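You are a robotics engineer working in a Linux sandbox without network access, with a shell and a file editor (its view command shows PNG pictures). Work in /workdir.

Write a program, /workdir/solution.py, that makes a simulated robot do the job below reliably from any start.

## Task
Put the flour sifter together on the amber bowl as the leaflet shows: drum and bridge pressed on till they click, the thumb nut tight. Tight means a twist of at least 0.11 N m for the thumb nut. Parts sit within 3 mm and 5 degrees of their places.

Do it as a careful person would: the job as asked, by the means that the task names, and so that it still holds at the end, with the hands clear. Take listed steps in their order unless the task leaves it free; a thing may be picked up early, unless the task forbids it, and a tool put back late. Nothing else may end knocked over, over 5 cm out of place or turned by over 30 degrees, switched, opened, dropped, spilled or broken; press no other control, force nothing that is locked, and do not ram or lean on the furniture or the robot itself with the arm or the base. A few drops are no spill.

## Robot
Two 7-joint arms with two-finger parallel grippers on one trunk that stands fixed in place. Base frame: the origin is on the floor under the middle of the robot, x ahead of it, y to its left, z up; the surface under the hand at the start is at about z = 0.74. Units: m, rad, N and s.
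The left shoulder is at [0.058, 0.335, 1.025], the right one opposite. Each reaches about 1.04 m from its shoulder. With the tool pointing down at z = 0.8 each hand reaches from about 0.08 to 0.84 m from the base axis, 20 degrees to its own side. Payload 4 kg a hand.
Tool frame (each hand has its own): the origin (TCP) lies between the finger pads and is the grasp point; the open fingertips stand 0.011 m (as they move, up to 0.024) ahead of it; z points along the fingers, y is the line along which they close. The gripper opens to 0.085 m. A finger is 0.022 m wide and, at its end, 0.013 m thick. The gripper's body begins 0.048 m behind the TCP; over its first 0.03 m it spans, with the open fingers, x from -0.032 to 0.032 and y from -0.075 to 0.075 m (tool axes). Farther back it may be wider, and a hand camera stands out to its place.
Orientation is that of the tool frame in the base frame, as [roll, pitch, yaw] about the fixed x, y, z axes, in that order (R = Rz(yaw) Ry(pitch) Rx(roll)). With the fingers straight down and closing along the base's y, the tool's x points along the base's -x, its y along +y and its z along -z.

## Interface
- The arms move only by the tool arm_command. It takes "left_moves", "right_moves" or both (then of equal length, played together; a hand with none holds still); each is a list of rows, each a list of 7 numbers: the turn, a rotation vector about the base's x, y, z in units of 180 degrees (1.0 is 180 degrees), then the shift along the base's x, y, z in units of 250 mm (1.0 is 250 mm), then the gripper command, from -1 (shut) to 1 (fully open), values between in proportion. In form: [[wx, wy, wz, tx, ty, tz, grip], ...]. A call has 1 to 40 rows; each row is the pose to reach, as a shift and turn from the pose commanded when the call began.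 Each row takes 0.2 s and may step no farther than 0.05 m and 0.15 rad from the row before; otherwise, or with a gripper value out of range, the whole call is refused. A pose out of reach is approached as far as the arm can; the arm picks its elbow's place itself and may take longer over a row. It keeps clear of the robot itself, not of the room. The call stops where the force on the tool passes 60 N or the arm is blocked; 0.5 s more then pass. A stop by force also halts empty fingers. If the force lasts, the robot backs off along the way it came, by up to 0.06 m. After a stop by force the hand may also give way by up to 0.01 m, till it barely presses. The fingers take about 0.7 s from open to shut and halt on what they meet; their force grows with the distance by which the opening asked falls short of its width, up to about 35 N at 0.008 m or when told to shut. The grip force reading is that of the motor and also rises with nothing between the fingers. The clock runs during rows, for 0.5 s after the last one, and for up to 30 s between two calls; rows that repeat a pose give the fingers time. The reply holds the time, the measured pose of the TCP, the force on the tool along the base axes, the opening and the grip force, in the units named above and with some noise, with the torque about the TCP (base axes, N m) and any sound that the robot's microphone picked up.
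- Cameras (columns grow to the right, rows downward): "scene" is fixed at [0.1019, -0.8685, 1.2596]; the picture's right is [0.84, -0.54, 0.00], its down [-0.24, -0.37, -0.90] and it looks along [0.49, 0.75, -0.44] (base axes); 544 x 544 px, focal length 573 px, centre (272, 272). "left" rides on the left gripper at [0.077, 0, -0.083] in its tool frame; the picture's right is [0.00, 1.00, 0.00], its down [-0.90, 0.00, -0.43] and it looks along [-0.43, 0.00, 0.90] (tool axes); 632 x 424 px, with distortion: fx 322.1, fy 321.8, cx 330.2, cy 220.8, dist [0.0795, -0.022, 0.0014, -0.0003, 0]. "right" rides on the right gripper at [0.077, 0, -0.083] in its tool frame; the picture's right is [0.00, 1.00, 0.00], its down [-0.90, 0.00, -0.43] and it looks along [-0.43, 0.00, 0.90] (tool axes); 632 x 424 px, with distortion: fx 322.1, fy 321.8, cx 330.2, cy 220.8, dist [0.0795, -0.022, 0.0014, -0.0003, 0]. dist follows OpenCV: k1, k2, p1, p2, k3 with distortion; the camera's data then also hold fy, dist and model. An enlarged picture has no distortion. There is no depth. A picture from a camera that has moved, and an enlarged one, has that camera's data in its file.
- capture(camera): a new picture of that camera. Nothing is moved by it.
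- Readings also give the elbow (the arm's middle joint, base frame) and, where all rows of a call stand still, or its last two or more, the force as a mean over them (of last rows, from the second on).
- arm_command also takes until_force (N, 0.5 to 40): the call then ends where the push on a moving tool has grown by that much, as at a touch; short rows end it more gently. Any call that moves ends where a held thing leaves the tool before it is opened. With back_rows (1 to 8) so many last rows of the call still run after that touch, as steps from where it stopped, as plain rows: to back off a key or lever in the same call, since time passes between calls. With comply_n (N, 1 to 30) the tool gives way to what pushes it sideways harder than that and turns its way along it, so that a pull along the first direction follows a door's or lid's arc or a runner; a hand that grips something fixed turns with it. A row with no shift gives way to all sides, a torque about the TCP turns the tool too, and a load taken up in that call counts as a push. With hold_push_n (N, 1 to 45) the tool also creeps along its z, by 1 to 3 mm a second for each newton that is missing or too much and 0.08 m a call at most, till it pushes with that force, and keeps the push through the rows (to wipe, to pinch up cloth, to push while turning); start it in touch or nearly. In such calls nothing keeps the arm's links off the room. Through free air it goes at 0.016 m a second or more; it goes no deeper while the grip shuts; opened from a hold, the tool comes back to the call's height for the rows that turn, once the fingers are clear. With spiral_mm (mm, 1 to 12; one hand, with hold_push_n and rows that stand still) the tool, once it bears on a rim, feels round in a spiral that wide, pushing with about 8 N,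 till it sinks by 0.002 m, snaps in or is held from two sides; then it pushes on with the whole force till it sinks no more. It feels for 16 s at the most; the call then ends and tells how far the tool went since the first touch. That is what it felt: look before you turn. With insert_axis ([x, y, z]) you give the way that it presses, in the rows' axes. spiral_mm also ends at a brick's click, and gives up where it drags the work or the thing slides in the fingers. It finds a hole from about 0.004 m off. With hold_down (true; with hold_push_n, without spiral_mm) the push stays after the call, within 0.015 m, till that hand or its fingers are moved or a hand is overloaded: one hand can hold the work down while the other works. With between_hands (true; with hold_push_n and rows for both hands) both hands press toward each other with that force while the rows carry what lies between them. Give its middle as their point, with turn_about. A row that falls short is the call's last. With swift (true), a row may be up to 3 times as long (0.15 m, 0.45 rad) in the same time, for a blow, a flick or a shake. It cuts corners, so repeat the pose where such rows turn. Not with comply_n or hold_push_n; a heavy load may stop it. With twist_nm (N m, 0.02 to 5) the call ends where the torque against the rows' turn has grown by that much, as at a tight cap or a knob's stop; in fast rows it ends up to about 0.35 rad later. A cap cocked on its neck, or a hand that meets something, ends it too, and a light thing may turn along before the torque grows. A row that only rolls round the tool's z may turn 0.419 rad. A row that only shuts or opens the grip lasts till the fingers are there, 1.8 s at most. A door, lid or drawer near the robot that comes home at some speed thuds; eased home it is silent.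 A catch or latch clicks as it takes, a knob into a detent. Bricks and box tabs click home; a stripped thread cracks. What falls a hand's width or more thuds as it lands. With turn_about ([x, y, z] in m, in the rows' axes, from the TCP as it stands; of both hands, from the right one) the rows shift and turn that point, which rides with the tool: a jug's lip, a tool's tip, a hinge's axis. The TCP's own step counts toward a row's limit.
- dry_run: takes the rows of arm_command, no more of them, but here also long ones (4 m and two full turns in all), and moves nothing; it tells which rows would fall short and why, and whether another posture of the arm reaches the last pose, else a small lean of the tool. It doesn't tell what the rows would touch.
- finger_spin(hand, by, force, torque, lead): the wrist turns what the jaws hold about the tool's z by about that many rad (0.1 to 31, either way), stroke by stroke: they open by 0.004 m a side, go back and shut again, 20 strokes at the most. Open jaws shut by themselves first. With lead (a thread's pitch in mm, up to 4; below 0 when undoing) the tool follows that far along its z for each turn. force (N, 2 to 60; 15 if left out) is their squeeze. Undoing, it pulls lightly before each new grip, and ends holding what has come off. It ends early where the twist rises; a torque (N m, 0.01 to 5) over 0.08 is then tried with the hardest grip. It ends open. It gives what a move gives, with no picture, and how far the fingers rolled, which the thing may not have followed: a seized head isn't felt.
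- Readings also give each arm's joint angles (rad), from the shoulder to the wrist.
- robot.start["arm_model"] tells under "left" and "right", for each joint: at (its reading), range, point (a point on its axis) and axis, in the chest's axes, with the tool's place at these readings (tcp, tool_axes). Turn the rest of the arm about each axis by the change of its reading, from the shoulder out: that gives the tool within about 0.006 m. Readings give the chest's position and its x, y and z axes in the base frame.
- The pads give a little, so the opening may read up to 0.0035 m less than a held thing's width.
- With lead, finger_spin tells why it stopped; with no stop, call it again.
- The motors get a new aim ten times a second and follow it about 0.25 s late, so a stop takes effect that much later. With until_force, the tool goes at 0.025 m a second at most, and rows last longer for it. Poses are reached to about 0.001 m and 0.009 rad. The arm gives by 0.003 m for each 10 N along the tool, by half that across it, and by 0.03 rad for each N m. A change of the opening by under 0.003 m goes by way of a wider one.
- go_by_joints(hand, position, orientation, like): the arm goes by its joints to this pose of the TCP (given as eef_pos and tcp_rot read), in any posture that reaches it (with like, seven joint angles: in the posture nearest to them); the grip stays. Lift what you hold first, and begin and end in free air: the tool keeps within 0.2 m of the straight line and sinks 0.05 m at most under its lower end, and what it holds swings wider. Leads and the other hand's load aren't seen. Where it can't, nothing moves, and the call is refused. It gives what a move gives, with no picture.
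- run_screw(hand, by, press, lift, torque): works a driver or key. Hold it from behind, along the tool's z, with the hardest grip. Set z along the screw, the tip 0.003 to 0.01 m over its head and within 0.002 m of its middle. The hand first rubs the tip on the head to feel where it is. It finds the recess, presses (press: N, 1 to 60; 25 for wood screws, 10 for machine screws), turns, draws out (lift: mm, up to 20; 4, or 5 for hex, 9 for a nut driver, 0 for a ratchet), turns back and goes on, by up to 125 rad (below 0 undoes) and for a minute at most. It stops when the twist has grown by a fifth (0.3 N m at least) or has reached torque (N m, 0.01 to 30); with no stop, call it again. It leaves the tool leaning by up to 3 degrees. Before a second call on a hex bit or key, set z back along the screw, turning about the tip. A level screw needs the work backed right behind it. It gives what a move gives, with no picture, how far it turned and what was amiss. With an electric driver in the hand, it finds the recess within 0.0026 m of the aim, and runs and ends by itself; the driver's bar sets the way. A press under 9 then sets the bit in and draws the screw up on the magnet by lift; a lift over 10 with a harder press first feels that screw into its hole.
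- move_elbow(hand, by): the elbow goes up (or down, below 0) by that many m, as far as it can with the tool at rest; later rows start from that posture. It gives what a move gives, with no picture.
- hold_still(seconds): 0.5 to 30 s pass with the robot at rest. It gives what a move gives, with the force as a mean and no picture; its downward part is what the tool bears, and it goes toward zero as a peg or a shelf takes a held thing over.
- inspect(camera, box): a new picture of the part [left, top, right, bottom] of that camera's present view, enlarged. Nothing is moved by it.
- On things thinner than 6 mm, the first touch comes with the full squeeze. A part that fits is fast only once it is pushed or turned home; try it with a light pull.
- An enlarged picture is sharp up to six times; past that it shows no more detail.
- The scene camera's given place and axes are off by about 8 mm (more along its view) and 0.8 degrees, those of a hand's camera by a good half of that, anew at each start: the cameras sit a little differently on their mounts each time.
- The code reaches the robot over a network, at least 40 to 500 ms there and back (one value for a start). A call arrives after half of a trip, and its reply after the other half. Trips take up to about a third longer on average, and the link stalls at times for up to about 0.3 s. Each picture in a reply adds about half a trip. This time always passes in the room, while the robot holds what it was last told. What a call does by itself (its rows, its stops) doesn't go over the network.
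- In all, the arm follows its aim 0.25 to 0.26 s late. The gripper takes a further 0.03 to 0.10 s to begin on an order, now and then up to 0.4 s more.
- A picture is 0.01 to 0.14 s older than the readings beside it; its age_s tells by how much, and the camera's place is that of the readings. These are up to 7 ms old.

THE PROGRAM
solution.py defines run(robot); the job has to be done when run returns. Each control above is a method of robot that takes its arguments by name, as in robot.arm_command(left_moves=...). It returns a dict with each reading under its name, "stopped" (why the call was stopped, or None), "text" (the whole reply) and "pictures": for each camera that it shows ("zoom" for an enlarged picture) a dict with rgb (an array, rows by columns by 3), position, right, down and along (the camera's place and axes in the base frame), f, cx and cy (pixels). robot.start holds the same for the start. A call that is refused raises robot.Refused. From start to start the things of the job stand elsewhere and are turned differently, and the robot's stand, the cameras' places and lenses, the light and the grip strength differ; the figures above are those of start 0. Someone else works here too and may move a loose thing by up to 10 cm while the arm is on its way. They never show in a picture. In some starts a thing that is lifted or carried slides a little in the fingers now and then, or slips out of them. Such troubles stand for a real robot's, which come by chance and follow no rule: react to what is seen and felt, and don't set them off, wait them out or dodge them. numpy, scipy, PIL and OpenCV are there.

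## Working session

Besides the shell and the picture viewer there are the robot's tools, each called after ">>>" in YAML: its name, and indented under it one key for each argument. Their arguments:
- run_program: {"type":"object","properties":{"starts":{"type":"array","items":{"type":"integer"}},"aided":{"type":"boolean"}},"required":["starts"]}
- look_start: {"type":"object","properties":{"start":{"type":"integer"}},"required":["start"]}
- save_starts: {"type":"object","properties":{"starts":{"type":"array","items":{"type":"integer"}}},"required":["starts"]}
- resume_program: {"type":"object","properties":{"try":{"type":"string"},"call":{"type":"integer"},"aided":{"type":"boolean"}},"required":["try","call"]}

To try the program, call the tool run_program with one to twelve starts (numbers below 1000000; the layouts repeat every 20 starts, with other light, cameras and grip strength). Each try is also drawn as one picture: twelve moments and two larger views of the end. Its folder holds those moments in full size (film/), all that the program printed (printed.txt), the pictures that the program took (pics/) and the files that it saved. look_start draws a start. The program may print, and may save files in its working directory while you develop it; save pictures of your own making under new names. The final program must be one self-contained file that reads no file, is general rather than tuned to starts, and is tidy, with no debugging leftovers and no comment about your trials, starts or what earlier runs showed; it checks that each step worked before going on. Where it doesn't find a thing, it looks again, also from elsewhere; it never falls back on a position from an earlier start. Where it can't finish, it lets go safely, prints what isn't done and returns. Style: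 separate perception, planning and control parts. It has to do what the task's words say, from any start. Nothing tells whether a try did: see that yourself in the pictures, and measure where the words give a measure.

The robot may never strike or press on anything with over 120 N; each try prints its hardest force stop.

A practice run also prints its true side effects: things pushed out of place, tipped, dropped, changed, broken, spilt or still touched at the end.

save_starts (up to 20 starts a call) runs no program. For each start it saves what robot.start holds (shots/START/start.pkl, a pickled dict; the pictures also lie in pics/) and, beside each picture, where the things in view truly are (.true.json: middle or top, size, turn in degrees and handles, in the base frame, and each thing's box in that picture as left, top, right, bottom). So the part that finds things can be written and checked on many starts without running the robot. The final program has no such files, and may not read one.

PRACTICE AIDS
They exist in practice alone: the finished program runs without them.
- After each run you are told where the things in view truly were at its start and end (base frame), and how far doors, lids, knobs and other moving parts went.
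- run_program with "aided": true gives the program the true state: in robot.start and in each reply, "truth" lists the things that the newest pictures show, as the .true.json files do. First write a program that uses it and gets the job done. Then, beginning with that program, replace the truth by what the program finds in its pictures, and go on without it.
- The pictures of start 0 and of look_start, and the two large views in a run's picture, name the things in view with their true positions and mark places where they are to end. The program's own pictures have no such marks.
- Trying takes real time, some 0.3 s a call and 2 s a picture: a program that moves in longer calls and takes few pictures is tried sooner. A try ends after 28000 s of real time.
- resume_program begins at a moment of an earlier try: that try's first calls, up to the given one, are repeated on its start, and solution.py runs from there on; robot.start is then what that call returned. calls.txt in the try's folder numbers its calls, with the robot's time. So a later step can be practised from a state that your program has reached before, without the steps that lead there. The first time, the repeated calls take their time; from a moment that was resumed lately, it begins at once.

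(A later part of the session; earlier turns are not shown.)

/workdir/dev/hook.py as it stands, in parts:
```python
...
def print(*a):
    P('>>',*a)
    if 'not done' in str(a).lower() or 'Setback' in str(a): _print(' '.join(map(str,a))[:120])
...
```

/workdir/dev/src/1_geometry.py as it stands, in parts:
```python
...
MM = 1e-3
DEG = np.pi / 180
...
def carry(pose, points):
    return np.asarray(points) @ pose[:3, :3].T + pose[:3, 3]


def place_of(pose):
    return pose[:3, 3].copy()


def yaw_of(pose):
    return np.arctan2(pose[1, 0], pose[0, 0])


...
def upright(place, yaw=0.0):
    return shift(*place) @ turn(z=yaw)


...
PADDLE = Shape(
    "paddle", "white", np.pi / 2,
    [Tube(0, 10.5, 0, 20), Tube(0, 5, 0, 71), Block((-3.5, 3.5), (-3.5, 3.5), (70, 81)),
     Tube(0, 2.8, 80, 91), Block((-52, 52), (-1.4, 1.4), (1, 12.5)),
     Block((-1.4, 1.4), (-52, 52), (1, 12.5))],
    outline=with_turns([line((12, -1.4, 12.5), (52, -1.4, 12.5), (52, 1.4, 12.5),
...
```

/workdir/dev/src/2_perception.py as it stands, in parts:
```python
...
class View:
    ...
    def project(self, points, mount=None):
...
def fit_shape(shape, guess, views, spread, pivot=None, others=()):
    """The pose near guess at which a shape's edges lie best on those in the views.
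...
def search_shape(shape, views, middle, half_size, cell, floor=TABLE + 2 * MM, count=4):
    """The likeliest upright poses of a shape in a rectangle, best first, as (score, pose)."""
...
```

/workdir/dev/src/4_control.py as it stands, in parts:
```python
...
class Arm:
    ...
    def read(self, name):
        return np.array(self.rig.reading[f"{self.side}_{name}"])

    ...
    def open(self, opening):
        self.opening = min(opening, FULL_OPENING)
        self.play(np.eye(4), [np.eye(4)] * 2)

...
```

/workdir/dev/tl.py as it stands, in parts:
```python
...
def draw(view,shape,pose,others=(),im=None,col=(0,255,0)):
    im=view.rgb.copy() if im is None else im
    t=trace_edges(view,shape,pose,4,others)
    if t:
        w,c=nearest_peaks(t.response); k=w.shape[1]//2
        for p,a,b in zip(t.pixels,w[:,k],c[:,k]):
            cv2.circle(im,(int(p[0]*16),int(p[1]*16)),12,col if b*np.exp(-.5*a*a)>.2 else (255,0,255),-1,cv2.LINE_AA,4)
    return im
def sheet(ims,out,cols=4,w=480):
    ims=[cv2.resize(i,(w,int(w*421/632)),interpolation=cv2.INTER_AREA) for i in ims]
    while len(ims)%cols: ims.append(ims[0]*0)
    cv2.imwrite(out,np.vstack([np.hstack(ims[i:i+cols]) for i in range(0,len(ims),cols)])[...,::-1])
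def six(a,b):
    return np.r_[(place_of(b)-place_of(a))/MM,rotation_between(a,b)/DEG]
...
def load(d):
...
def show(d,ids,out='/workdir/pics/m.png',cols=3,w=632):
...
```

```bash
cd /workdir/runs; awk '/>> grasp drum/{p=1} p' 029_start308/out.txt | grep -v "option\|DRY" | awk '/>> grasp crank/{exit} {print}' | grep -v "v\[[0-9]*, [0-9]*, [0-9]*" | sed 's/ q\[.*\] *|/ |/; s/ q\[.*\] *$//' | cut -c1-230 | sed -n '22,48p;66,175p'
```

```text
  c152 t244 arm_co r 1  p[387.   90.  889.3] f[-0.3, -0.1, -0.4] w3.9
  c153 t245 arm_co r 1  p[387.9  89.7 888.7] f[0.3, -0.1, -0.1] w3.9
  c154 t245 arm_co r 1  p[387.3  90.1 889.9] f[-0.6, -0.5, -1.2] w3.9
  c155 t246 arm_co r 1  p[388.   90.9 889.7] f[-0.3, -0.8, -0.1] w3.9
  c156 t247 arm_co r 1  p[388.   90.8 889.5] f[0.2, 0.1, -1.4] w3.9
  c157 t252 arm_co r 23 {'until_force': 3} p[388.3  90.4 872.1] f[0.9, 0.4, 0.7] w3.9 | stopped in row 21 (right hand): the force on the tool changed by as much as was asked; the commanded pose now lies on the row's line, as far a
>> seated [ 0.28  0.04  1.39 -0.01  0.09  0.14]
  c158 t253 arm_co r 3  p[388.3  90.4 871.7] f[-0.6, -1.6, 1.9] w3.9
  c159 t254 arm_co r 3  p[388.2  90.3 871.3] f[-0.8, -0.8, 3.6] w3.9 | heard: snap
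  c160 t255 arm_co r 1  p[388.2  90.3 871.3] f[-0.4, 0.2, 4.5] w3.9
  c161 t256 arm_co r 2  p[388.1  90.2 871.3] f[-0.4, 0.3, 0.4] w22.9
  c162 t258 arm_co r 5  p[388.5  90.5 920.4] f[-0.6, 0.3, 0.3] w22.9
  c164 t260 arm_co r 6  p[366.9 165.8 989.1] f[0.1, 0.9, -0.1] w22.9
  c167 t263 arm_co r 11  p[469.5 102.9 956.6] f[-0.3, 1.0, 0.4] w22.9
    fit#178 drum v[43, 44] at[388.  147.9 806.7] yaw-0.9 tilt0.3 d[ 0.   0.1  0.5 -0.1  0.3 -0.9] sup0.80 col0.78
>> checked drum [ 0.    0.    0.53 -0.1   0.28  0.  ]
   TRUE drum [0.408, 0.15, 0.837] -83.0 0 [0.806, 0.868]
>> Setback: the paddle is not to be seen.
  c169 t265 arm_co r 2  p[469.6 102.7 956.2] f[0.3, 1.2, 0.5] w36.8
  c170 t266 arm_co r 5  p[ 469.7  103.5 1000.1] f[0.7, 0.4, -0.6] w36.8
  c171 t272 arm_co r 24  p[ 371.  -560.7  999.9] f[-0.5, -0.7, -0.9] w36.8
  c173 t273 arm_co l 5  p[ 403.3  470.7 1039. ] f[0.2, 0.2, 0.3] w30.6
  c176 t276 arm_co l 4  p[ 451.2  366.1 1029.3] f[-1.9, 1.1, -0.1] w30.6
  c179 t279 arm_co l 8  p[363.7 121.4 999.1] f[0.4, -0.9, 0.4] w30.6
  c182 t282 arm_co l 8  p[ 465.8   82.3 1053.2] f[0.0, -0.1, -0.5] w30.6
  c184 t285 arm_co l 14  p[368.  561.3 999. ] f[0.2, 0.6, 0.0] w30.6
  c186 t287 arm_co r 5  p[ 403.  -470.6 1038. ] f[0.4, -0.1, -0.7] w36.8
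  c209 t324 arm_co l 4  p[563.2  29.6 826.2] f[-0.1, -0.3, -1.0] w9.7
    fit#190 paddle v[55] at[563.2  28.7 753.9] yaw8.1 tilt0.0 d[-0.1 -0.1  0.  -0.  -0.   0. ] sup0.94 col0.39
    fit#191 paddle v[55] at[563.4  28.5 754.5] yaw8.1 tilt0.1 d[ 0.2 -0.3  0.6 -0.  -0.   0. ] sup0.96 col0.37
>> in hand [ 0.04  0.14 -0.01 -0.01  0.03 -0.01]
  c211 t329 arm_co l 19  p[388.8 148.2 969.9] f[-0.6, 0.7, 0.0] w9.7
    fit#192 paddle v[56] at[388.2 147.5 897.7] yaw-0.7 tilt0.2 d[-0.3  0.4  0.1 -0.   0.   0. ] sup0.90 col0.80
    fit#193 paddle v[56] at[388.5 147.2 898.6] yaw-0.7 tilt0.3 d[ 0.   0.1  1.  -0.1  0.   0.1] sup0.92 col0.79
>> in hand [-0.5  -0.04 -0.11 -0.04 -0.   -0.04]
    fit#194 drum v[56] at[387.9 147.8 806.3] yaw-1.4 tilt0.0 d[ 0.3 -0.1  0.1  0.   0.  -0.5] sup0.90 col0.45
  c213 t331 arm_co l 4  p[388.5 148.4 944.5] f[0.6, 0.4, -0.5] w9.7
  c214 t339 arm_co l 40 {'until_force': 3} p[387.5 148.5 883.3] f[0.0, -0.4, 0.1] w9.7 | stopped in row 37 (left hand): the force on the tool changed by as much as was asked; the commanded pose now lies on the row's line, as far a
>> seated [-0.85  0.8   4.56  0.39 -0.04  0.15]
  c215 t344 arm_co l 22  p[388.  148.6 948.3] f[0.0, -0.2, -0.4] w9.7
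  c216 t345 arm_co l 4  p[388.5 148.1 970.5] f[-0.6, 0.1, -1.0] w9.7
    fit#195 paddle v[57] at[390.  145.7 898.1] yaw-1.7 tilt0.6 d[ 2.2 -1.8 -0.2 -0.3 -0.4 -0. ] sup0.82 col0.72
    fit#196 paddle v[57] at[388.7 146.8 894.3] yaw-1.8 tilt0.3 d[ 0.8 -0.7 -4.  -0.1 -0.1 -0. ] sup0.92 col0.80
>> in hand [ 1.07 -0.15  3.98 -0.01  0.19  0.03]
    fit#197 drum v[57] at[388.2 147.7 806.4] yaw-1.8 tilt0.0 d[ 0.3 -0.1  0.1  0.   0.  -0.4] sup0.89 col0.46
  c218 t347 arm_co l 4  p[387.5 148.9 948.3] f[-0.2, 0.7, -0.1] w9.7
  c219 t348 arm_co l 1  p[387.8 148.8 948.8] f[0.1, 0.1, -0.6] w9.7
  c220 t356 arm_co l 40 {'until_force': 3} p[388.1 148.2 883.2] f[0.1, -0.6, -0.4] w9.7 | stopped in row 40 (left hand): the force on the tool changed by as much as was asked; the commanded pose now lies on the row's line, as far 
>> seated [ 0.55 -0.28  0.4   0.08 -0.33 -0.  ]
  c221 t358 arm_co l 2  p[388.1 148.2 883.2] f[-0.3, -0.2, 0.0] w27.6
  c222 t359 arm_co l 5  p[388.4 148.3 934.1] f[0.3, 0.3, 0.6] w27.6
  c224 t361 arm_co l 8  p[386.  235.6 986.3] f[0.2, 1.0, 0.3] w27.6
  c227 t364 arm_co l 8  p[339.9 116.6 999.5] f[-0.2, 0.0, 0.0] w27.6
    fit#198 paddle v[58, 59] at[388.6 147.8 806.5] yaw-1.8 tilt0.3 d[ 0.4  0.1 -0.1  0.3  0.   0. ] sup0.87 col0.47
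>> checked paddle [ 0.    0.   -0.1   0.32  0.   -0.  ]
   TRUE paddle [0.389, 0.148, 0.853] 178.0 0 [0.807, 0.898]
>> grasp bridge left
  c231 t369 arm_co l 18  p[341.9 631.7 834.6] f[0.1, 0.8, -0.5] w27.6
  c232 t371 arm_co l 2  p[341.7 631.9 834.8] f[0.5, -0.4, 1.0] w46.8
    fit#199 bridge v[60] at[366.2 536.5 744.4] yaw86.2 tilt1.4 d[ 1.2 -1.5  0.2  0.2 -0.8 -0.1] sup0.97 col0.88
  c234 t374 arm_co l 12  p[366.3 535.9 882.6] f[-0.3, 0.2, -1.6] w46.3
  c235 t379 arm_co l 25 {'until_force': 4} p[366.5 536.2 810.5] f[0.9, -0.2, -0.5] w46.3
    fit#200 bridge v[61] at[366.1 537.4 745.1] yaw86.3 tilt1.6 d[-0.1  0.8  0.6  0.3 -0.2  0.1] sup0.97 col0.72
    fit#201 bridge v[60, 61] at[366.3 537.2 745.4] yaw86.2 tilt1.5 d[ 0.2 -0.2  0.3 -0.  -0.3 -0.1] sup0.97 col0.76
  c237 t381 arm_co l 2  p[366.1 537.2 810.5] f[0.4, 0.8, 0.5] w46.3
  c238 t383 arm_co l 10 {'until_force': 4} p[365.9 536.8 783. ] f[-0.2, 0.3, 0.3] w46.3
  c239 t385 arm_co l 2  p[365.9 536.8 783.2] f[0.4, -0.4, 1.1] w28.2
  c240 t386 arm_co l 4  p[366.1 537.1 797.7] f[0.4, 0.8, 0.1] w28.2
    fit#202 bridge v[62] at[365.2 537.6 759.7] yaw86.3 tilt0.3 d[-1.3  0.  -0.2  0.2  0.1  0.1] sup0.89 col0.76
    fit#203 bridge v[62] at[365.  537.8 759.4] yaw86.3 tilt1.3 d[-1.5  0.3 -0.4  1.   0.7  0.1] sup0.90 col0.73
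>> in hand [ 0.09  1.34  0.18 -0.1  -0.16 -0.06]
  c242 t392 arm_co l 27  p[388.4 148.4 967.3] f[-0.1, 0.6, -0.8] w28.2
    fit#204 bridge v[63] at[388.  148.5 929.4] yaw-178.2 tilt0.2 d[-0.2  1.   0.1  0.1  0.2  3.5] sup0.83 col0.63
    fit#205 bridge v[63] at[387.9 148.6 930.2] yaw-178.1 tilt1.2 d[-0.3  1.   0.9  0.4  1.2  3.5] sup0.89 col0.64
>> in hand [-0.37 -0.99 -0.9   0.35 -1.18 -3.55]
    fit#206 drum v[63] at[388.4 147.9 806.5] yaw-1.8 tilt0.0 d[-0.3  0.1  0.1  0.   0.  -0. ] sup0.80 col0.44
  c244 t394 arm_co l 4  p[388.6 148.6 939.1] f[0.2, 0.4, -0.7] w28.2
  c245 t395 arm_co l 1  p[388.7 148.6 938.8] f[0.9, 0.3, -0.8] w28.2
  c246 t396 arm_co l 1  p[387.9 147.8 939. ] f[0.4, -0.5, 0.1] w28.2
  c247 t403 arm_co l 40 {'until_force': 3} p[388.9 147.4 900.2] f[-0.3, 0.1, 0.2] w28.2 | stopped in row 32 (left hand): the force on the tool changed by as much as was asked; the commanded pose now lies on the row's line, as far 
>> seated [ 0.78 -0.76  9.1  -0.21 -0.11  0.05]
  c248 t406 arm_co l 15  p[388.1 147.7 942.9] f[0.4, -0.6, -1.7] w28.2
  c249 t408 arm_co l 4  p[387.9 148.3 967.4] f[0.0, -0.6, -1.0] w28.2
    fit#207 bridge v[64] at[387.7 148.  930.4] yaw177.9 tilt0.1 d[-0.2 -0.2  0.1 -0.  -0.1  0.1] sup0.90 col0.64
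    fit#208 bridge v[64] at[387.8 147.9 930.5] yaw177.9 tilt0.3 d[-0.1 -0.3  0.3 -0.4 -0.3  0.2] sup0.90 col0.64
>> in hand [-0.2   0.24 -0.11 -0.04  0.08 -0.14]
    fit#209 drum v[64] at[388.2 147.9 806.5] yaw-1.8 tilt0.0 d[-0.2 -0.  -0.   0.   0.   0. ] sup0.79 col0.44
  c251 t409 arm_co l 4  p[388.  147.4 938.3] f[0.7, -1.2, -0.3] w28.2
  c252 t410 arm_co l 1  p[388.8 148.3 938.3] f[0.2, 0.7, -0.6] w28.2
  c253 t411 arm_co l 1  p[388.7 148.2 938.2] f[-0.9, -0.6, -0.2] w28.2
  c254 t418 arm_co l 40 {'until_force': 3} p[388.7 148.  900.2] f[-0.3, 0.2, 0.5] w28.2 | stopped in row 32 (left hand): the force on the tool changed by as much as was asked; the commanded pose now lies on the row's line, as far 
>> seated [ 0.75 -0.02  9.21  0.24 -0.46  0.3 ]
  c255 t435 arm_co l 3 {'hold_push_n': 6, 'spiral_mm': 3, 'insert_axis': [0, 0, -1]} p[389.3 145.5 898.9] f[0.6, 0.7, 3.9] w28.2 | the left tool went since the first touch: [0.0006, -0.0026, -0.001]
  c256 t436 arm_co l 1  p[388.8 145.6 898.9] f[0.2, 0.5, 2.6] w28.2
  c257 t437 arm_co l 11 {'until_force': 3} p[388.5 145.6 898.9] f[0.5, 0.0, 0.9] w28.2 | stopped in row 3 (left hand): the force on the tool changed by as much as was asked; the commanded pose now lies on the row's line, as far al
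>> seated [ 0.11 -2.3   7.91  0.42  0.22  0.01]
  c258 t441 arm_co l 15  p[388.2 146.  942.7] f[0.2, -0.4, -0.2] w28.2
  c259 t442 arm_co l 4  p[388.2 147.2 967.4] f[0.5, -0.2, -0.3] w28.2
    fit#210 bridge v[65] at[387.4 147.  930.5] yaw178.5 tilt0.5 d[-0.4  0.2  0.1 -0.  -0.   0.4] sup0.91 col0.63
    fit#211 bridge v[65] at[387.5 147.  930.8] yaw178.6 tilt0.6 d[-0.3  0.1  0.4 -0.2  0.1  0.4] sup0.91 col0.63
>> in hand [-0.37 -0.12 -0.11 -0.01  0.01 -0.36]
    fit#212 drum v[65] at[388.8 148.5 806.5] yaw-1.7 tilt0.0 d[0.7 0.6 0.1 0.  0.  0. ] sup0.78 col0.47
  c261 t444 arm_co l 4  p[388.8 149.1 938.5] f[-0.1, -0.1, -0.9] w28.2
  c262 t445 arm_co l 1  p[389.3 149.  938. ] f[-0.2, 0.1, 0.4] w28.2
  c263 t452 arm_co l 40 {'until_force': 3} p[390.2 148.8 899.1] f[-0.5, -0.1, 0.7] w28.2 | stopped in row 33 (left hand): the force on the tool changed by as much as was asked; the commanded pose now lies on the row's line, as far
>> seated [ 1.11  0.16  8.15 -0.06 -0.32 -0.18]
  c264 t469 arm_co l 3 {'hold_push_n': 6, 'spiral_mm': 3, 'insert_axis': [0, 0, -1]} p[392.3 149.4 898.9] f[-0.6, 2.5, 6.6] w28.2 | the left tool went since the first touch: [0.0022, 0.0008, 0.0]
  c265 t470 arm_co l 2  p[392.3 148.  898.9] f[-0.3, 0.6, 3.6] w28.2
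  c266 t471 arm_co l 11 {'until_force': 3} p[392.2 148.1 898.9] f[0.4, -0.8, 1.0] w28.2 | stopped in row 3 (left hand): the force on the tool changed by as much as was asked; the commanded pose now lies on the row's line, as far a
>> seated [ 3.11 -0.51  7.95  0.   -0.33  0.05]
  c267 t475 arm_co l 15  p[392.5 148.8 942.7] f[0.2, -0.1, 0.1] w28.2
  c268 t476 arm_co l 4  p[389.5 148.2 967. ] f[0.1, 0.9, -0.6] w28.2
    fit#213 bridge v[66] at[389.4 148.1 930.1] yaw178.6 tilt0.3 d[ 0.2 -0.   0.  -0.   0.   0.3] sup0.90 col0.63
    fit#214 bridge v[66] at[388.7 148.1 930.4] yaw178.6 tilt1.8 d[-0.6 -0.   0.4 -0.1  2.1  0.3] sup0.89 col0.66
>> in hand [ 0.18 -0.   -0.04 -0.02 -0.04 -0.27]
    fit#215 drum v[66] at[391.2 145.6 806.5] yaw-1.7 tilt0.0 d[ 2.4 -2.9 -0.   0.   0.   0.1] sup0.78 col0.45
  c270 t478 arm_co l 4  p[391.4 145.8 937.9] f[0.2, -0.4, 0.2] w28.2
  c271 t485 arm_co l 40 {'until_force': 3} p[391.4 145.1 898.8] f[-0.7, 0.1, -0.4] w28.2 | stopped in row 33 (left hand): the force on the tool changed by as much as was asked; the commanded pose now lies on the row's line, as far
>> seated [-0.17 -0.67  7.93 -0.03  0.12 -0.26]
  c272 t502 arm_co l 3 {'hold_push_n': 6, 'spiral_mm': 3, 'insert_axis': [0, 0, -1]} p[393.9 146.2 898.9] f[-2.2, 2.5, 6.5] w28.2 | the left tool went since the first touch: [0.0024, 0.0011, 0.0]
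  c273 t503 arm_co l 2  p[394.1 145.8 899. ] f[-3.1, 1.5, 3.8] w28.2
  c274 t505 arm_co l 12 {'until_force': 3} p[394.  145.8 899. ] f[0.2, -0.3, 0.4] w28.2 | stopped in row 4 (left hand): the force on the tool changed by as much as was asked; the commanded pose now lies on the row's line, as far a
>> seated [ 2.18  0.13  8.13  0.12  0.51 -0.09]
  c275 t508 arm_co l 15  p[393.8 145.7 942.6] f[0.0, -0.5, 0.0] w28.2
>> Setback: the bridge does not go in.
  c276 t514 arm_co l 27  p[366.7 536.3 808. ] f[0.2, -0.8, -0.3] w28.2
  c277 t520 arm_co l 30 {'until_force': 3} p[366.5 536.4 782.9] f[0.4, -0.2, 0.6] w28.2 | stopped in row 26 (left hand): the force on the tool changed by as much as was asked; the commanded pose now lies on the row's line, as far 
>> seated [ -25.07  391.08 -107.97   -0.23    0.3   -92.28]
  c278 t521 arm_co l 2  p[366.5 536.4 782.9] f[1.0, -0.3, -0.6] w45.6
  c279 t523 arm_co l 5  p[366.8 536.8 833.2] f[0.0, 0.1, -1.0] w45.6
  c281 t527 arm_co l 17  p[ 432.8  465.9 1029.6] f[-0.1, -0.1, 0.2] w45.6
  c284 t529 arm_co l 5  p[ 542.2  363.8 1028.8] f[-0.3, -0.1, 0.2] w45.6
  c295 t533 arm_co l 8  p[ 472.4  167.1 1005.7] f[0.6, 0.0, 0.3] w45.6 | left hand out of reach, approached as far as the arm can: row 7 (row 7: joint 1 at its end (1 is at the shoulder); short by 0.031 m and 0.087 rad)
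  c296 t534 arm_co l 1  p[ 472.4  167.2 1005.7] f[0.4, -0.2, 1.2] w45.6
  c297 t540 go_by_ l  {'hand': 'left', 'position': [0.45598515828431185, 0.12244387311004315, 1.0027005307462875], 'like': [0, 0.5, 0, 1.5, 0, 1.3, -1.0680209304296424], 'orientation': [-2.5091705695728432, -0.30981317144678955, -
  c298 t541 arm_co l 2  p[456.4 122.  999.2] f[0.4, 0.6, 0.7] w45.6
  c301 t544 arm_co l 8  p[ 549.1   91.  1051.5] f[0.0, 0.8, 0.7] w45.6
```

View /workdir/runs/029_start308/film.png

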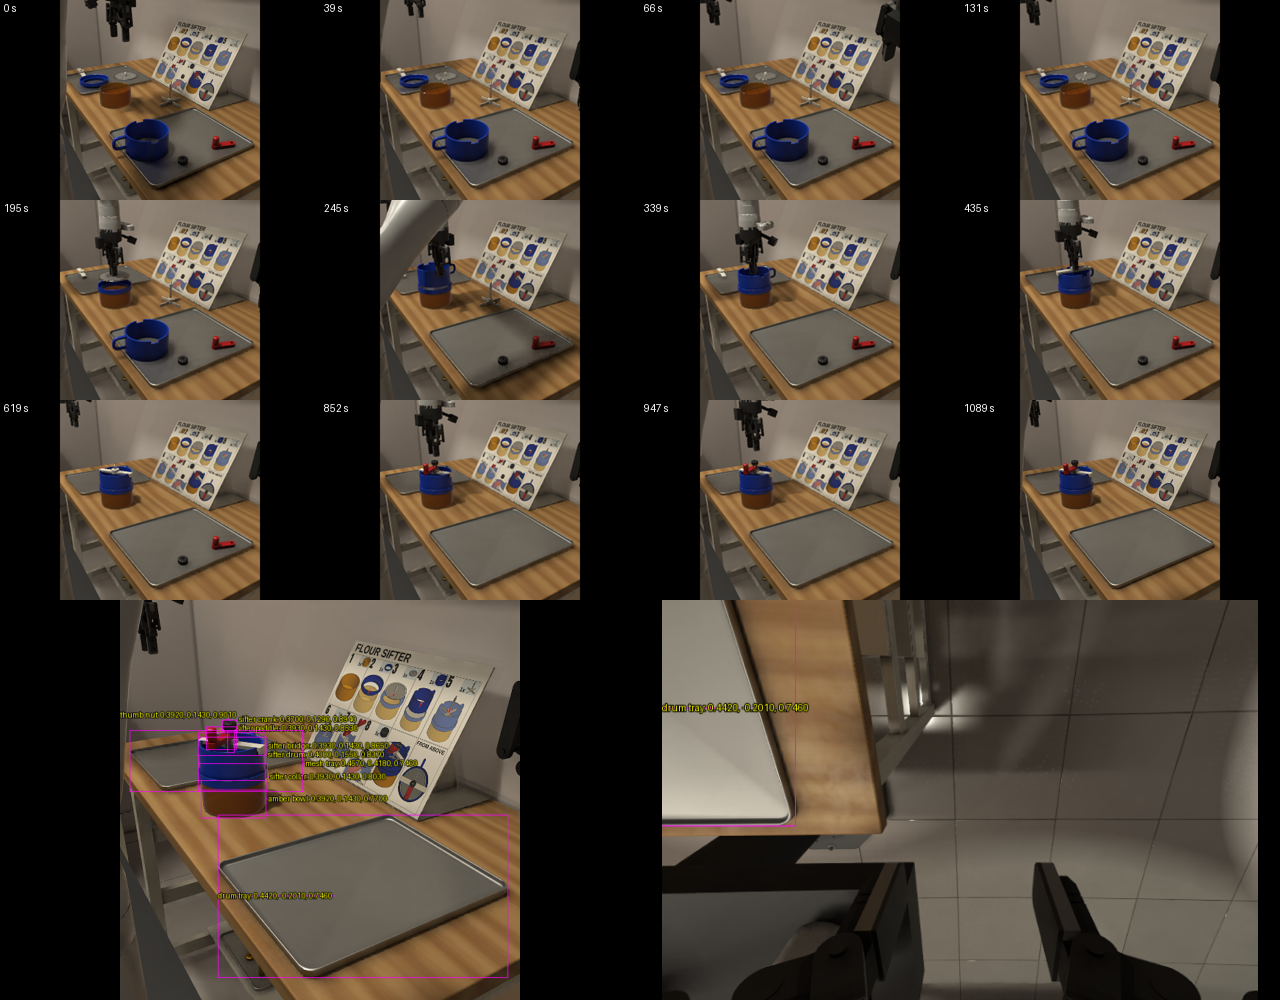

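```bash
cd /workdir/runs; grep -n "fit#.* drum\|fit#.* paddle v\[[0-9]*, [0-9]*, \|>> survey" 029_start308/out.txt | cut -c1-190 | awk 'NR>24' | head -44; cd ../dev;  python3 -c "
exec(open('tl.py').read())
V,L=load('/workdir/runs/029_start308')
ids=[i for i,l in enumerate(L) if l['shape']=='drum' and len(l['views'])==1 and 39<=l['views'][0]<=42]
print(ids)
show('/workdir/runs/029_start308',['v20','v21','v22']+ids[:3],cols=3,w=560)"
```

```text
88:    fit#62 drum v[16] at[ 330.7 -197.3  745.3] yaw12.7 tilt0.3 d[-0.7  3.4 -9.8 -0.3  0.   0.2] sup0.62 col0.53
89:    fit#63 drum v[16] at[ 328.1 -190.3  735.7] yaw12.7 tilt0.1 d[-0.5  1.   6.8 -0.1 -0.   0.2] sup0.61 col0.58
90:    fit#64 drum v[17] at[ 328.6 -195.1  742.1] yaw12.1 tilt0.2 d[-1.4  0.9  0.1 -0.1  0.1 -0.4] sup0.61 col0.55
91:    fit#65 drum v[17] at[ 329.9 -196.1  744.2] yaw12.1 tilt0.2 d[ -5.1   0.1 -10.8  -0.2   0.   -0.4] sup0.60 col0.53
92:    fit#66 drum v[17] at[ 327.2 -194.   739.5] yaw12.1 tilt0.2 d[ 2.3  1.7 10.5 -0.2  0.  -0.3] sup0.62 col0.56
93:    fit#67 drum v[18] at[ 330.1 -196.7  740.8] yaw13.0 tilt0.3 d[ 0.1 -0.7 -1.2 -0.1  0.2  0.6] sup0.74 col0.71
94:    fit#68 drum v[18] at[ 330.5 -196.3  741.7] yaw13.1 tilt0.2 d[ -0.5  -8.2 -11.8   0.    0.2   0.6] sup0.75 col0.69
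95:    fit#69 drum v[18] at[ 329.8 -197.2  740. ] yaw13.1 tilt0.3 d[ 0.9  6.7  9.5 -0.3  0.2  0.6] sup0.73 col0.73
96:    fit#70 drum v[19] at[ 329.1 -195.3  742.7] yaw13.0 tilt0.2 d[-0.9  0.7  0.7 -0.2  0.1  0.6] sup0.62 col0.64
97:    fit#71 drum v[19] at[ 330.7 -194.7  745.3] yaw12.9 tilt0.2 d[-4.5  3.7 -9.5 -0.2  0.   0.5] sup0.61 col0.63
98:    fit#72 drum v[19] at[ 327.3 -195.8  739.5] yaw13.2 tilt0.2 d[ 2.4 -2.3 10.2 -0.2  0.1  0.7] sup0.65 col0.65
118:    fit#85 drum v[20] at[ 329.6 -198.2  743.6] yaw13.0 tilt0.2 d[ 2.3 -2.4  4.2 -0.2  0.2 -0. ] sup0.81 col0.81
119:    fit#86 drum v[20] at[ 329.6 -198.1  743.8] yaw13.0 tilt0.2 d[-3.9 -5.5 -7.8 -0.1  0.2 -0.1] sup0.82 col0.80
120:    fit#87 drum v[20] at[ 329.5 -198.2  743.5] yaw13.0 tilt0.3 d[ 8.5  0.8 16.1 -0.2  0.2 -0. ] sup0.82 col0.81
121:    fit#88 drum v[21] at[ 340.5 -201.4  743.7] yaw9.1 tilt0.1 d[13.2 -5.6  4.2  0.  -0.1 -4. ] sup0.82 col0.91
122:    fit#89 drum v[21] at[ 340.4 -201.3  743.8] yaw12.8 tilt0.1 d[ 16.8 -12.   -7.5   0.1  -0.1  -0.3] sup0.81 col0.91
123:    fit#90 drum v[21] at[ 340.5 -201.4  743.6] yaw12.7 tilt0.1 d[ 9.6  0.9 15.9  0.  -0.1 -0.4] sup0.80 col0.92
124:    fit#91 drum v[22] at[ 340.1 -200.9  739.9] yaw14.0 tilt0.1 d[12.8 -5.1  0.4  0.1 -0.1  0.9] sup0.86 col0.82
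125:    fit#92 drum v[23] at[ 330.  -199.   742.5] yaw13.1 tilt0.4 d[ 2.7 -3.1  3.  -0.1  0.3 -0. ] sup0.88 col0.84
126:    fit#93 drum v[24] at[ 329.8 -196.4  744.1] yaw13.1 tilt0.3 d[ 2.6 -0.5  4.6 -0.   0.3 -0. ] sup0.84 col0.76
127:    fit#94 drum v[24] at[ 329.9 -196.4  744.2] yaw13.1 tilt0.3 d[-5.1  2.  -6.7  0.   0.3 -0. ] sup0.83 col0.76
128:    fit#95 drum v[24] at[ 329.8 -196.4  743.9] yaw13.0 tilt0.4 d[10.1 -3.1 15.9  0.   0.4 -0.1] sup0.85 col0.76
129:    fit#96 drum v[25] at[ 334.8 -188.6  741.2] yaw13.1 tilt0.5 d[7.5 7.2 1.7 0.2 0.4 0. ] sup0.84 col0.82
130:    fit#97 drum v[25] at[ 334.7 -188.6  741.3] yaw13.1 tilt0.5 d[  6.9   8.8 -12.1   0.2   0.5  -0. ] sup0.85 col0.82
131:    fit#98 drum v[25] at[ 334.6 -188.7  741. ] yaw13.1 tilt0.5 d[ 7.9  5.6 15.4  0.2  0.5  0. ] sup0.83 col0.83
132:    fit#99 drum v[26] at[ 335.4 -187.7  743.6] yaw14.5 tilt0.4 d[8.1 8.2 4.1 0.1 0.4 1.4] sup0.80 col0.78
133:    fit#100 drum v[26] at[ 335.6 -187.9  743.7] yaw12.3 tilt0.4 d[ 5.  14.8 -7.6  0.1  0.4 -0.8] sup0.79 col0.78
134:    fit#101 drum v[26] at[ 335.4 -187.5  743.5] yaw14.6 tilt0.4 d[11.4  1.4 15.7  0.2  0.4  1.5] sup0.79 col0.79
136:    fit#102 drum v[20] at[ 336.8 -195.   744.5] yaw13.0 tilt0.1 d[-0.1 -0.   0.   0.1  0.  -0. ] sup0.81 col0.81
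137:    fit#103 drum v[20] at[ 336.9 -195.   744.7] yaw13.0 tilt0.1 d[ -6.2  -3.1 -12.    0.1   0.   -0.1] sup0.81 col0.80
138:    fit#104 drum v[20] at[ 336.7 -195.1  744.4] yaw13.0 tilt0.1 d[ 6.1  3.  12.   0.1  0.1 -0.1] sup0.82 col0.82
139:    fit#105 drum v[21] at[ 337.1 -194.7  744.3] yaw10.7 tilt0.2 d[ 0.3  0.3 -0.2  0.1  0.1 -2.4] sup0.81 col0.91
140:    fit#106 drum v[21] at[ 337.1 -194.7  744.4] yaw10.7 tilt0.2 d[  3.8  -6.2 -12.    0.1   0.2  -2.4] sup0.81 col0.91
141:    fit#107 drum v[21] at[ 337.2 -194.8  744.2] yaw10.7 tilt0.2 d[-3.2  6.7 11.5  0.1  0.1 -2.4] sup0.82 col0.91
142:    fit#108 drum v[22] at[ 336.6 -194.7  744.3] yaw14.5 tilt0.2 d[-0.3  0.2 -0.2  0.1  0.2  1.4] sup0.84 col0.80
143:    fit#109 drum v[22] at[ 336.6 -194.7  744.5] yaw13.1 tilt0.2 d[  0.6  -1.  -14.    0.2   0.1   0. ] sup0.85 col0.80
144:    fit#110 drum v[23] at[ 336.5 -194.9  744.8] yaw13.0 tilt0.3 d[-0.4  0.1  0.3  0.2  0.2 -0. ] sup0.88 col0.84
145:    fit#111 drum v[24] at[ 336.8 -194.8  744.8] yaw13.0 tilt0.3 d[-0.1  0.2  0.3  0.2  0.3 -0.1] sup0.84 col0.76
146:    fit#112 drum v[24] at[ 336.8 -194.8  744.9] yaw13.0 tilt0.3 d[ -7.7   2.8 -11.1   0.2   0.2  -0.1] sup0.84 col0.76
147:    fit#113 drum v[24] at[ 336.7 -194.8  744.7] yaw13.0 tilt0.3 d[ 7.5 -2.5 11.6  0.2  0.3 -0.1] sup0.84 col0.76
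148:    fit#114 drum v[25] at[ 336.5 -195.   744.5] yaw13.1 tilt0.3 d[-0.3  0.  -0.1  0.1  0.3  0. ] sup0.85 col0.83
149:    fit#115 drum v[25] at[ 336.6 -194.9  744.7] yaw13.1 tilt0.3 d[ -0.8   1.6 -13.8   0.1   0.2   0. ] sup0.85 col0.82
150:    fit#116 drum v[25] at[ 336.4 -195.   744.3] yaw13.1 tilt0.3 d[ 0.1 -1.5 13.6  0.1  0.3  0. ] sup0.85 col0.83
151:    fit#117 drum v[26] at[ 337.2 -195.   744.4] yaw13.2 tilt0.2 d[ 0.4 -0.  -0.2 -0.1  0.2  0.1] sup0.78 col0.80
[170, 171, 173, 174, 175, 176]
```

View /workdir/pics/m.png

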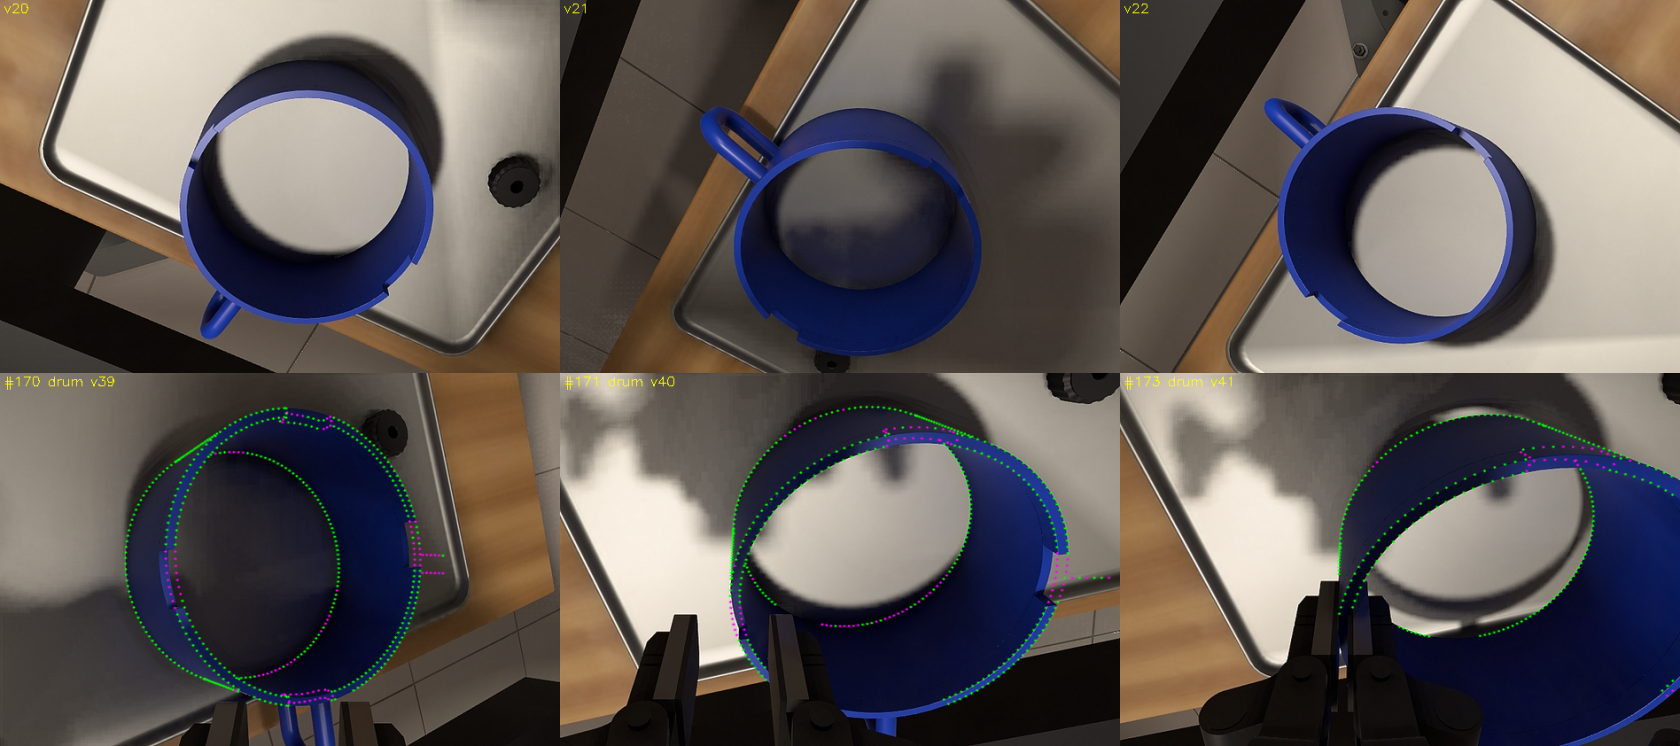

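```bash
cd /workdir/runs; grep -n "fit#.* \(paddle\|drum\) v\[[0-9]*, [0-9]*, \|>> survey" 029_start308/out.txt | sed 's/v\[[^]]*\]//' | cut -c1-190 | head -22; cd ../dev;  python3 -c "
exec(open('tl.py').read())
V,L=load('/workdir/runs/029_start308')
l=[l for l in L if l['shape']=='paddle'][0]; print(l['views'])
P=upright((.565,.029,.7405),8*DEG)
ims=[]
for k,m in zip(l['views'],l['mounts']):
    v=V[k]; v.mount=m; c=v.project(carry(P,PADDLE.middle)).astype(int); im=draw(v,PADDLE,P)
    if 0<c[0]<632 and 0<c[1]<424:
        im=cv2.copyMakeBorder(v.rgb,100,100,100,100,0); ims.append(im[c[1]+40:c[1]+160,c[0]+10:c[0]+190])
f=fit_shape(PADDLE,P,[V[k] for k in l['views']],(2.5,2.5,2,2,2,4)); print(f[1:],six(P,f.pose))
for s,p in search_shape(PADDLE,[V[k] for k in l['views']],np.array([.5,0]),np.array([.35,.72]),2*MM,count=8): print(round(s,3),place_of(p)*1e3,yaw_of(p)/DEG)
sheet(ims,'/workdir/pics/m.png',4,400)"
```

```text
167:    fit#132 drum  at[ 336.8 -195.4  743.7] yaw164.5 tilt0.5 d[-2.2 -0.4  1.7 -0.2 -0.4 -0.6] sup0.64 col0.59
168:    fit#133 drum  at[392.7 339.8 742.9] yaw43.7 tilt1.1 d[-0.3  0.8  0.9 -1.1 -0.1  0. ] sup0.28 col0.15
169:    fit#134 drum  at[ 375.2 -161.2  741.6] yaw155.8 tilt0.9 d[ 0.2  0.8 -0.4 -0.9  0.   0. ] sup0.15 col0.26
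170:    fit#135 drum  at[388.2 387.2 742.1] yaw134.0 tilt0.5 d[-1.8  0.2  0.1  0.2 -0.5  0. ] sup0.39 col0.36
171:    fit#136 paddle  at[380.  549.8 742.5] yaw6.7 tilt1.4 d[-0.   3.8  0.5 -1.1  0.8  0.1] sup0.42 col0.53
172:    fit#137 paddle  at[550.6 554.9 741.5] yaw90.9 tilt0.6 d[ 0.6  4.9 -0.5 -0.6 -0.2  1.7] sup0.39 col0.53
173:    fit#138 paddle  at[444.9 555.3 741.6] yaw90.5 tilt0.8 d[ 0.9  5.3 -0.4 -0.8 -0.1  1.3] sup0.45 col0.55
174:    fit#139 paddle  at[ 478.9 -706.5  742.6] yaw90.2 tilt0.2 d[-1.1 -0.5  0.6  0.2 -0.   1. ] sup0.40 col0.73
187:>> survey {'colla': [378, 377, 743], 'mesh ': [546, 405, 743], 'drum': [337, -195, 744], 'paddl': None, 'bridg': [364, 539, 743], 'crank': [549, -306, 744], 'thumb': [385, -297, 744], 'b
308:    fit#179 drum  at[387.6 147.8 806.2] yaw-0.9 tilt0.3 d[-0.4 -0.1  0.1  0.   0.3  0. ] sup0.74 col0.85
309:    fit#180 paddle  at[376.1 550.5 742.2] yaw-0.9 tilt1.0 d[-1.9  2.5  0.2 -0.7 -0.6 -4.2] sup0.52 col0.68
310:    fit#181 paddle  at[439.7 553.8 741.8] yaw88.7 tilt0.7 d[-0.3  5.8 -0.2 -0.7 -0.1  2.8] sup0.40 col0.55
311:    fit#182 paddle  at[563.9  28.8 739.8] yaw8.3 tilt0.3 d[-0.1  0.8 -2.2 -0.3  0.1  1.7] sup0.91 col0.52
312:    fit#183 paddle  at[477.4 549.7 743.3] yaw89.0 tilt0.8 d[-0.6  3.7  1.3 -0.3 -0.7  3.1] sup0.37 col0.63
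316:>> survey {'paddl': [564, 29, 740], 'bridg': [365, 538, 744], 'crank': [549, -306, 744], 'thumb': [385, -297, 745], 'bowl': [388, 148, 740], 'colla': [388, 148, 790], 'mesh ': [388, 148,
458:    fit#216 drum  at[392.  143.6 806.5] yaw-1.9 tilt0.1 d[ 0.7 -2.1  0.   0.1  0.  -0.2] sup0.66 col0.75
459:    fit#217 drum  at[392.2 143.5 806.5] yaw-52.9 tilt0.1 d[-0.8 -0.5  0.   0.1 -0.1 -1.4] sup0.70 col0.77
460:    fit#218 drum  at[393.2  33.9 806.8] yaw31.2 tilt0.9 d[ 0.2  0.9  0.3 -0.8 -0.3  0.1] sup0.25 col0.26
461:    fit#219 drum  at[426.1 235.9 806.2] yaw27.2 tilt0.7 d[ 0.1  1.9 -0.3 -0.7 -0.3 -0.8] sup0.23 col0.20
462:    fit#220 drum  at[505.  168.3 806.8] yaw74.5 tilt1.0 d[ 1.   0.3  0.3 -0.1  1.  -0.3] sup0.24 col0.14
466:>> survey {'bridg': [365, 537, 746], 'crank': [549, -306, 744], 'thumb': [385, -297, 744], 'bowl': [392, 143, 741], 'colla': [392, 143, 791], 'mesh ': [392, 143, 803], 'drum': [392, 143,
605:    fit#255 drum  at[392.  143.  806.3] yaw-52.9 tilt0.1 d[ 0.6  0.3 -0.3 -0.1  0.  -0.2] sup0.84 col0.69
[1, 2, 3, 4, 5, 6, 7, 8, 16, 17, 18, 19]
(np.float64(0.8965936739659367), np.float64(0.5373812670544753)) [-1.33 -0.15 -1.11 -0.32  0.17  0.23]
0.538 [380. 546. 742.] 6.608656766881701
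0.388 [550. 550. 742.] 89.21686635290298
0.386 [444. 550. 742.] 89.21686635290298
0.366 [ 480. -706.  742.] 89.21686635290298
0.365 [564.  30. 742.] 6.608656766881701
0.356 [ 528. -706.  742.] 89.21686635290298
0.356 [520. 552. 742.] 89.21686635290298
0.355 [ 408. -708.  742.] 89.21686635290298
```

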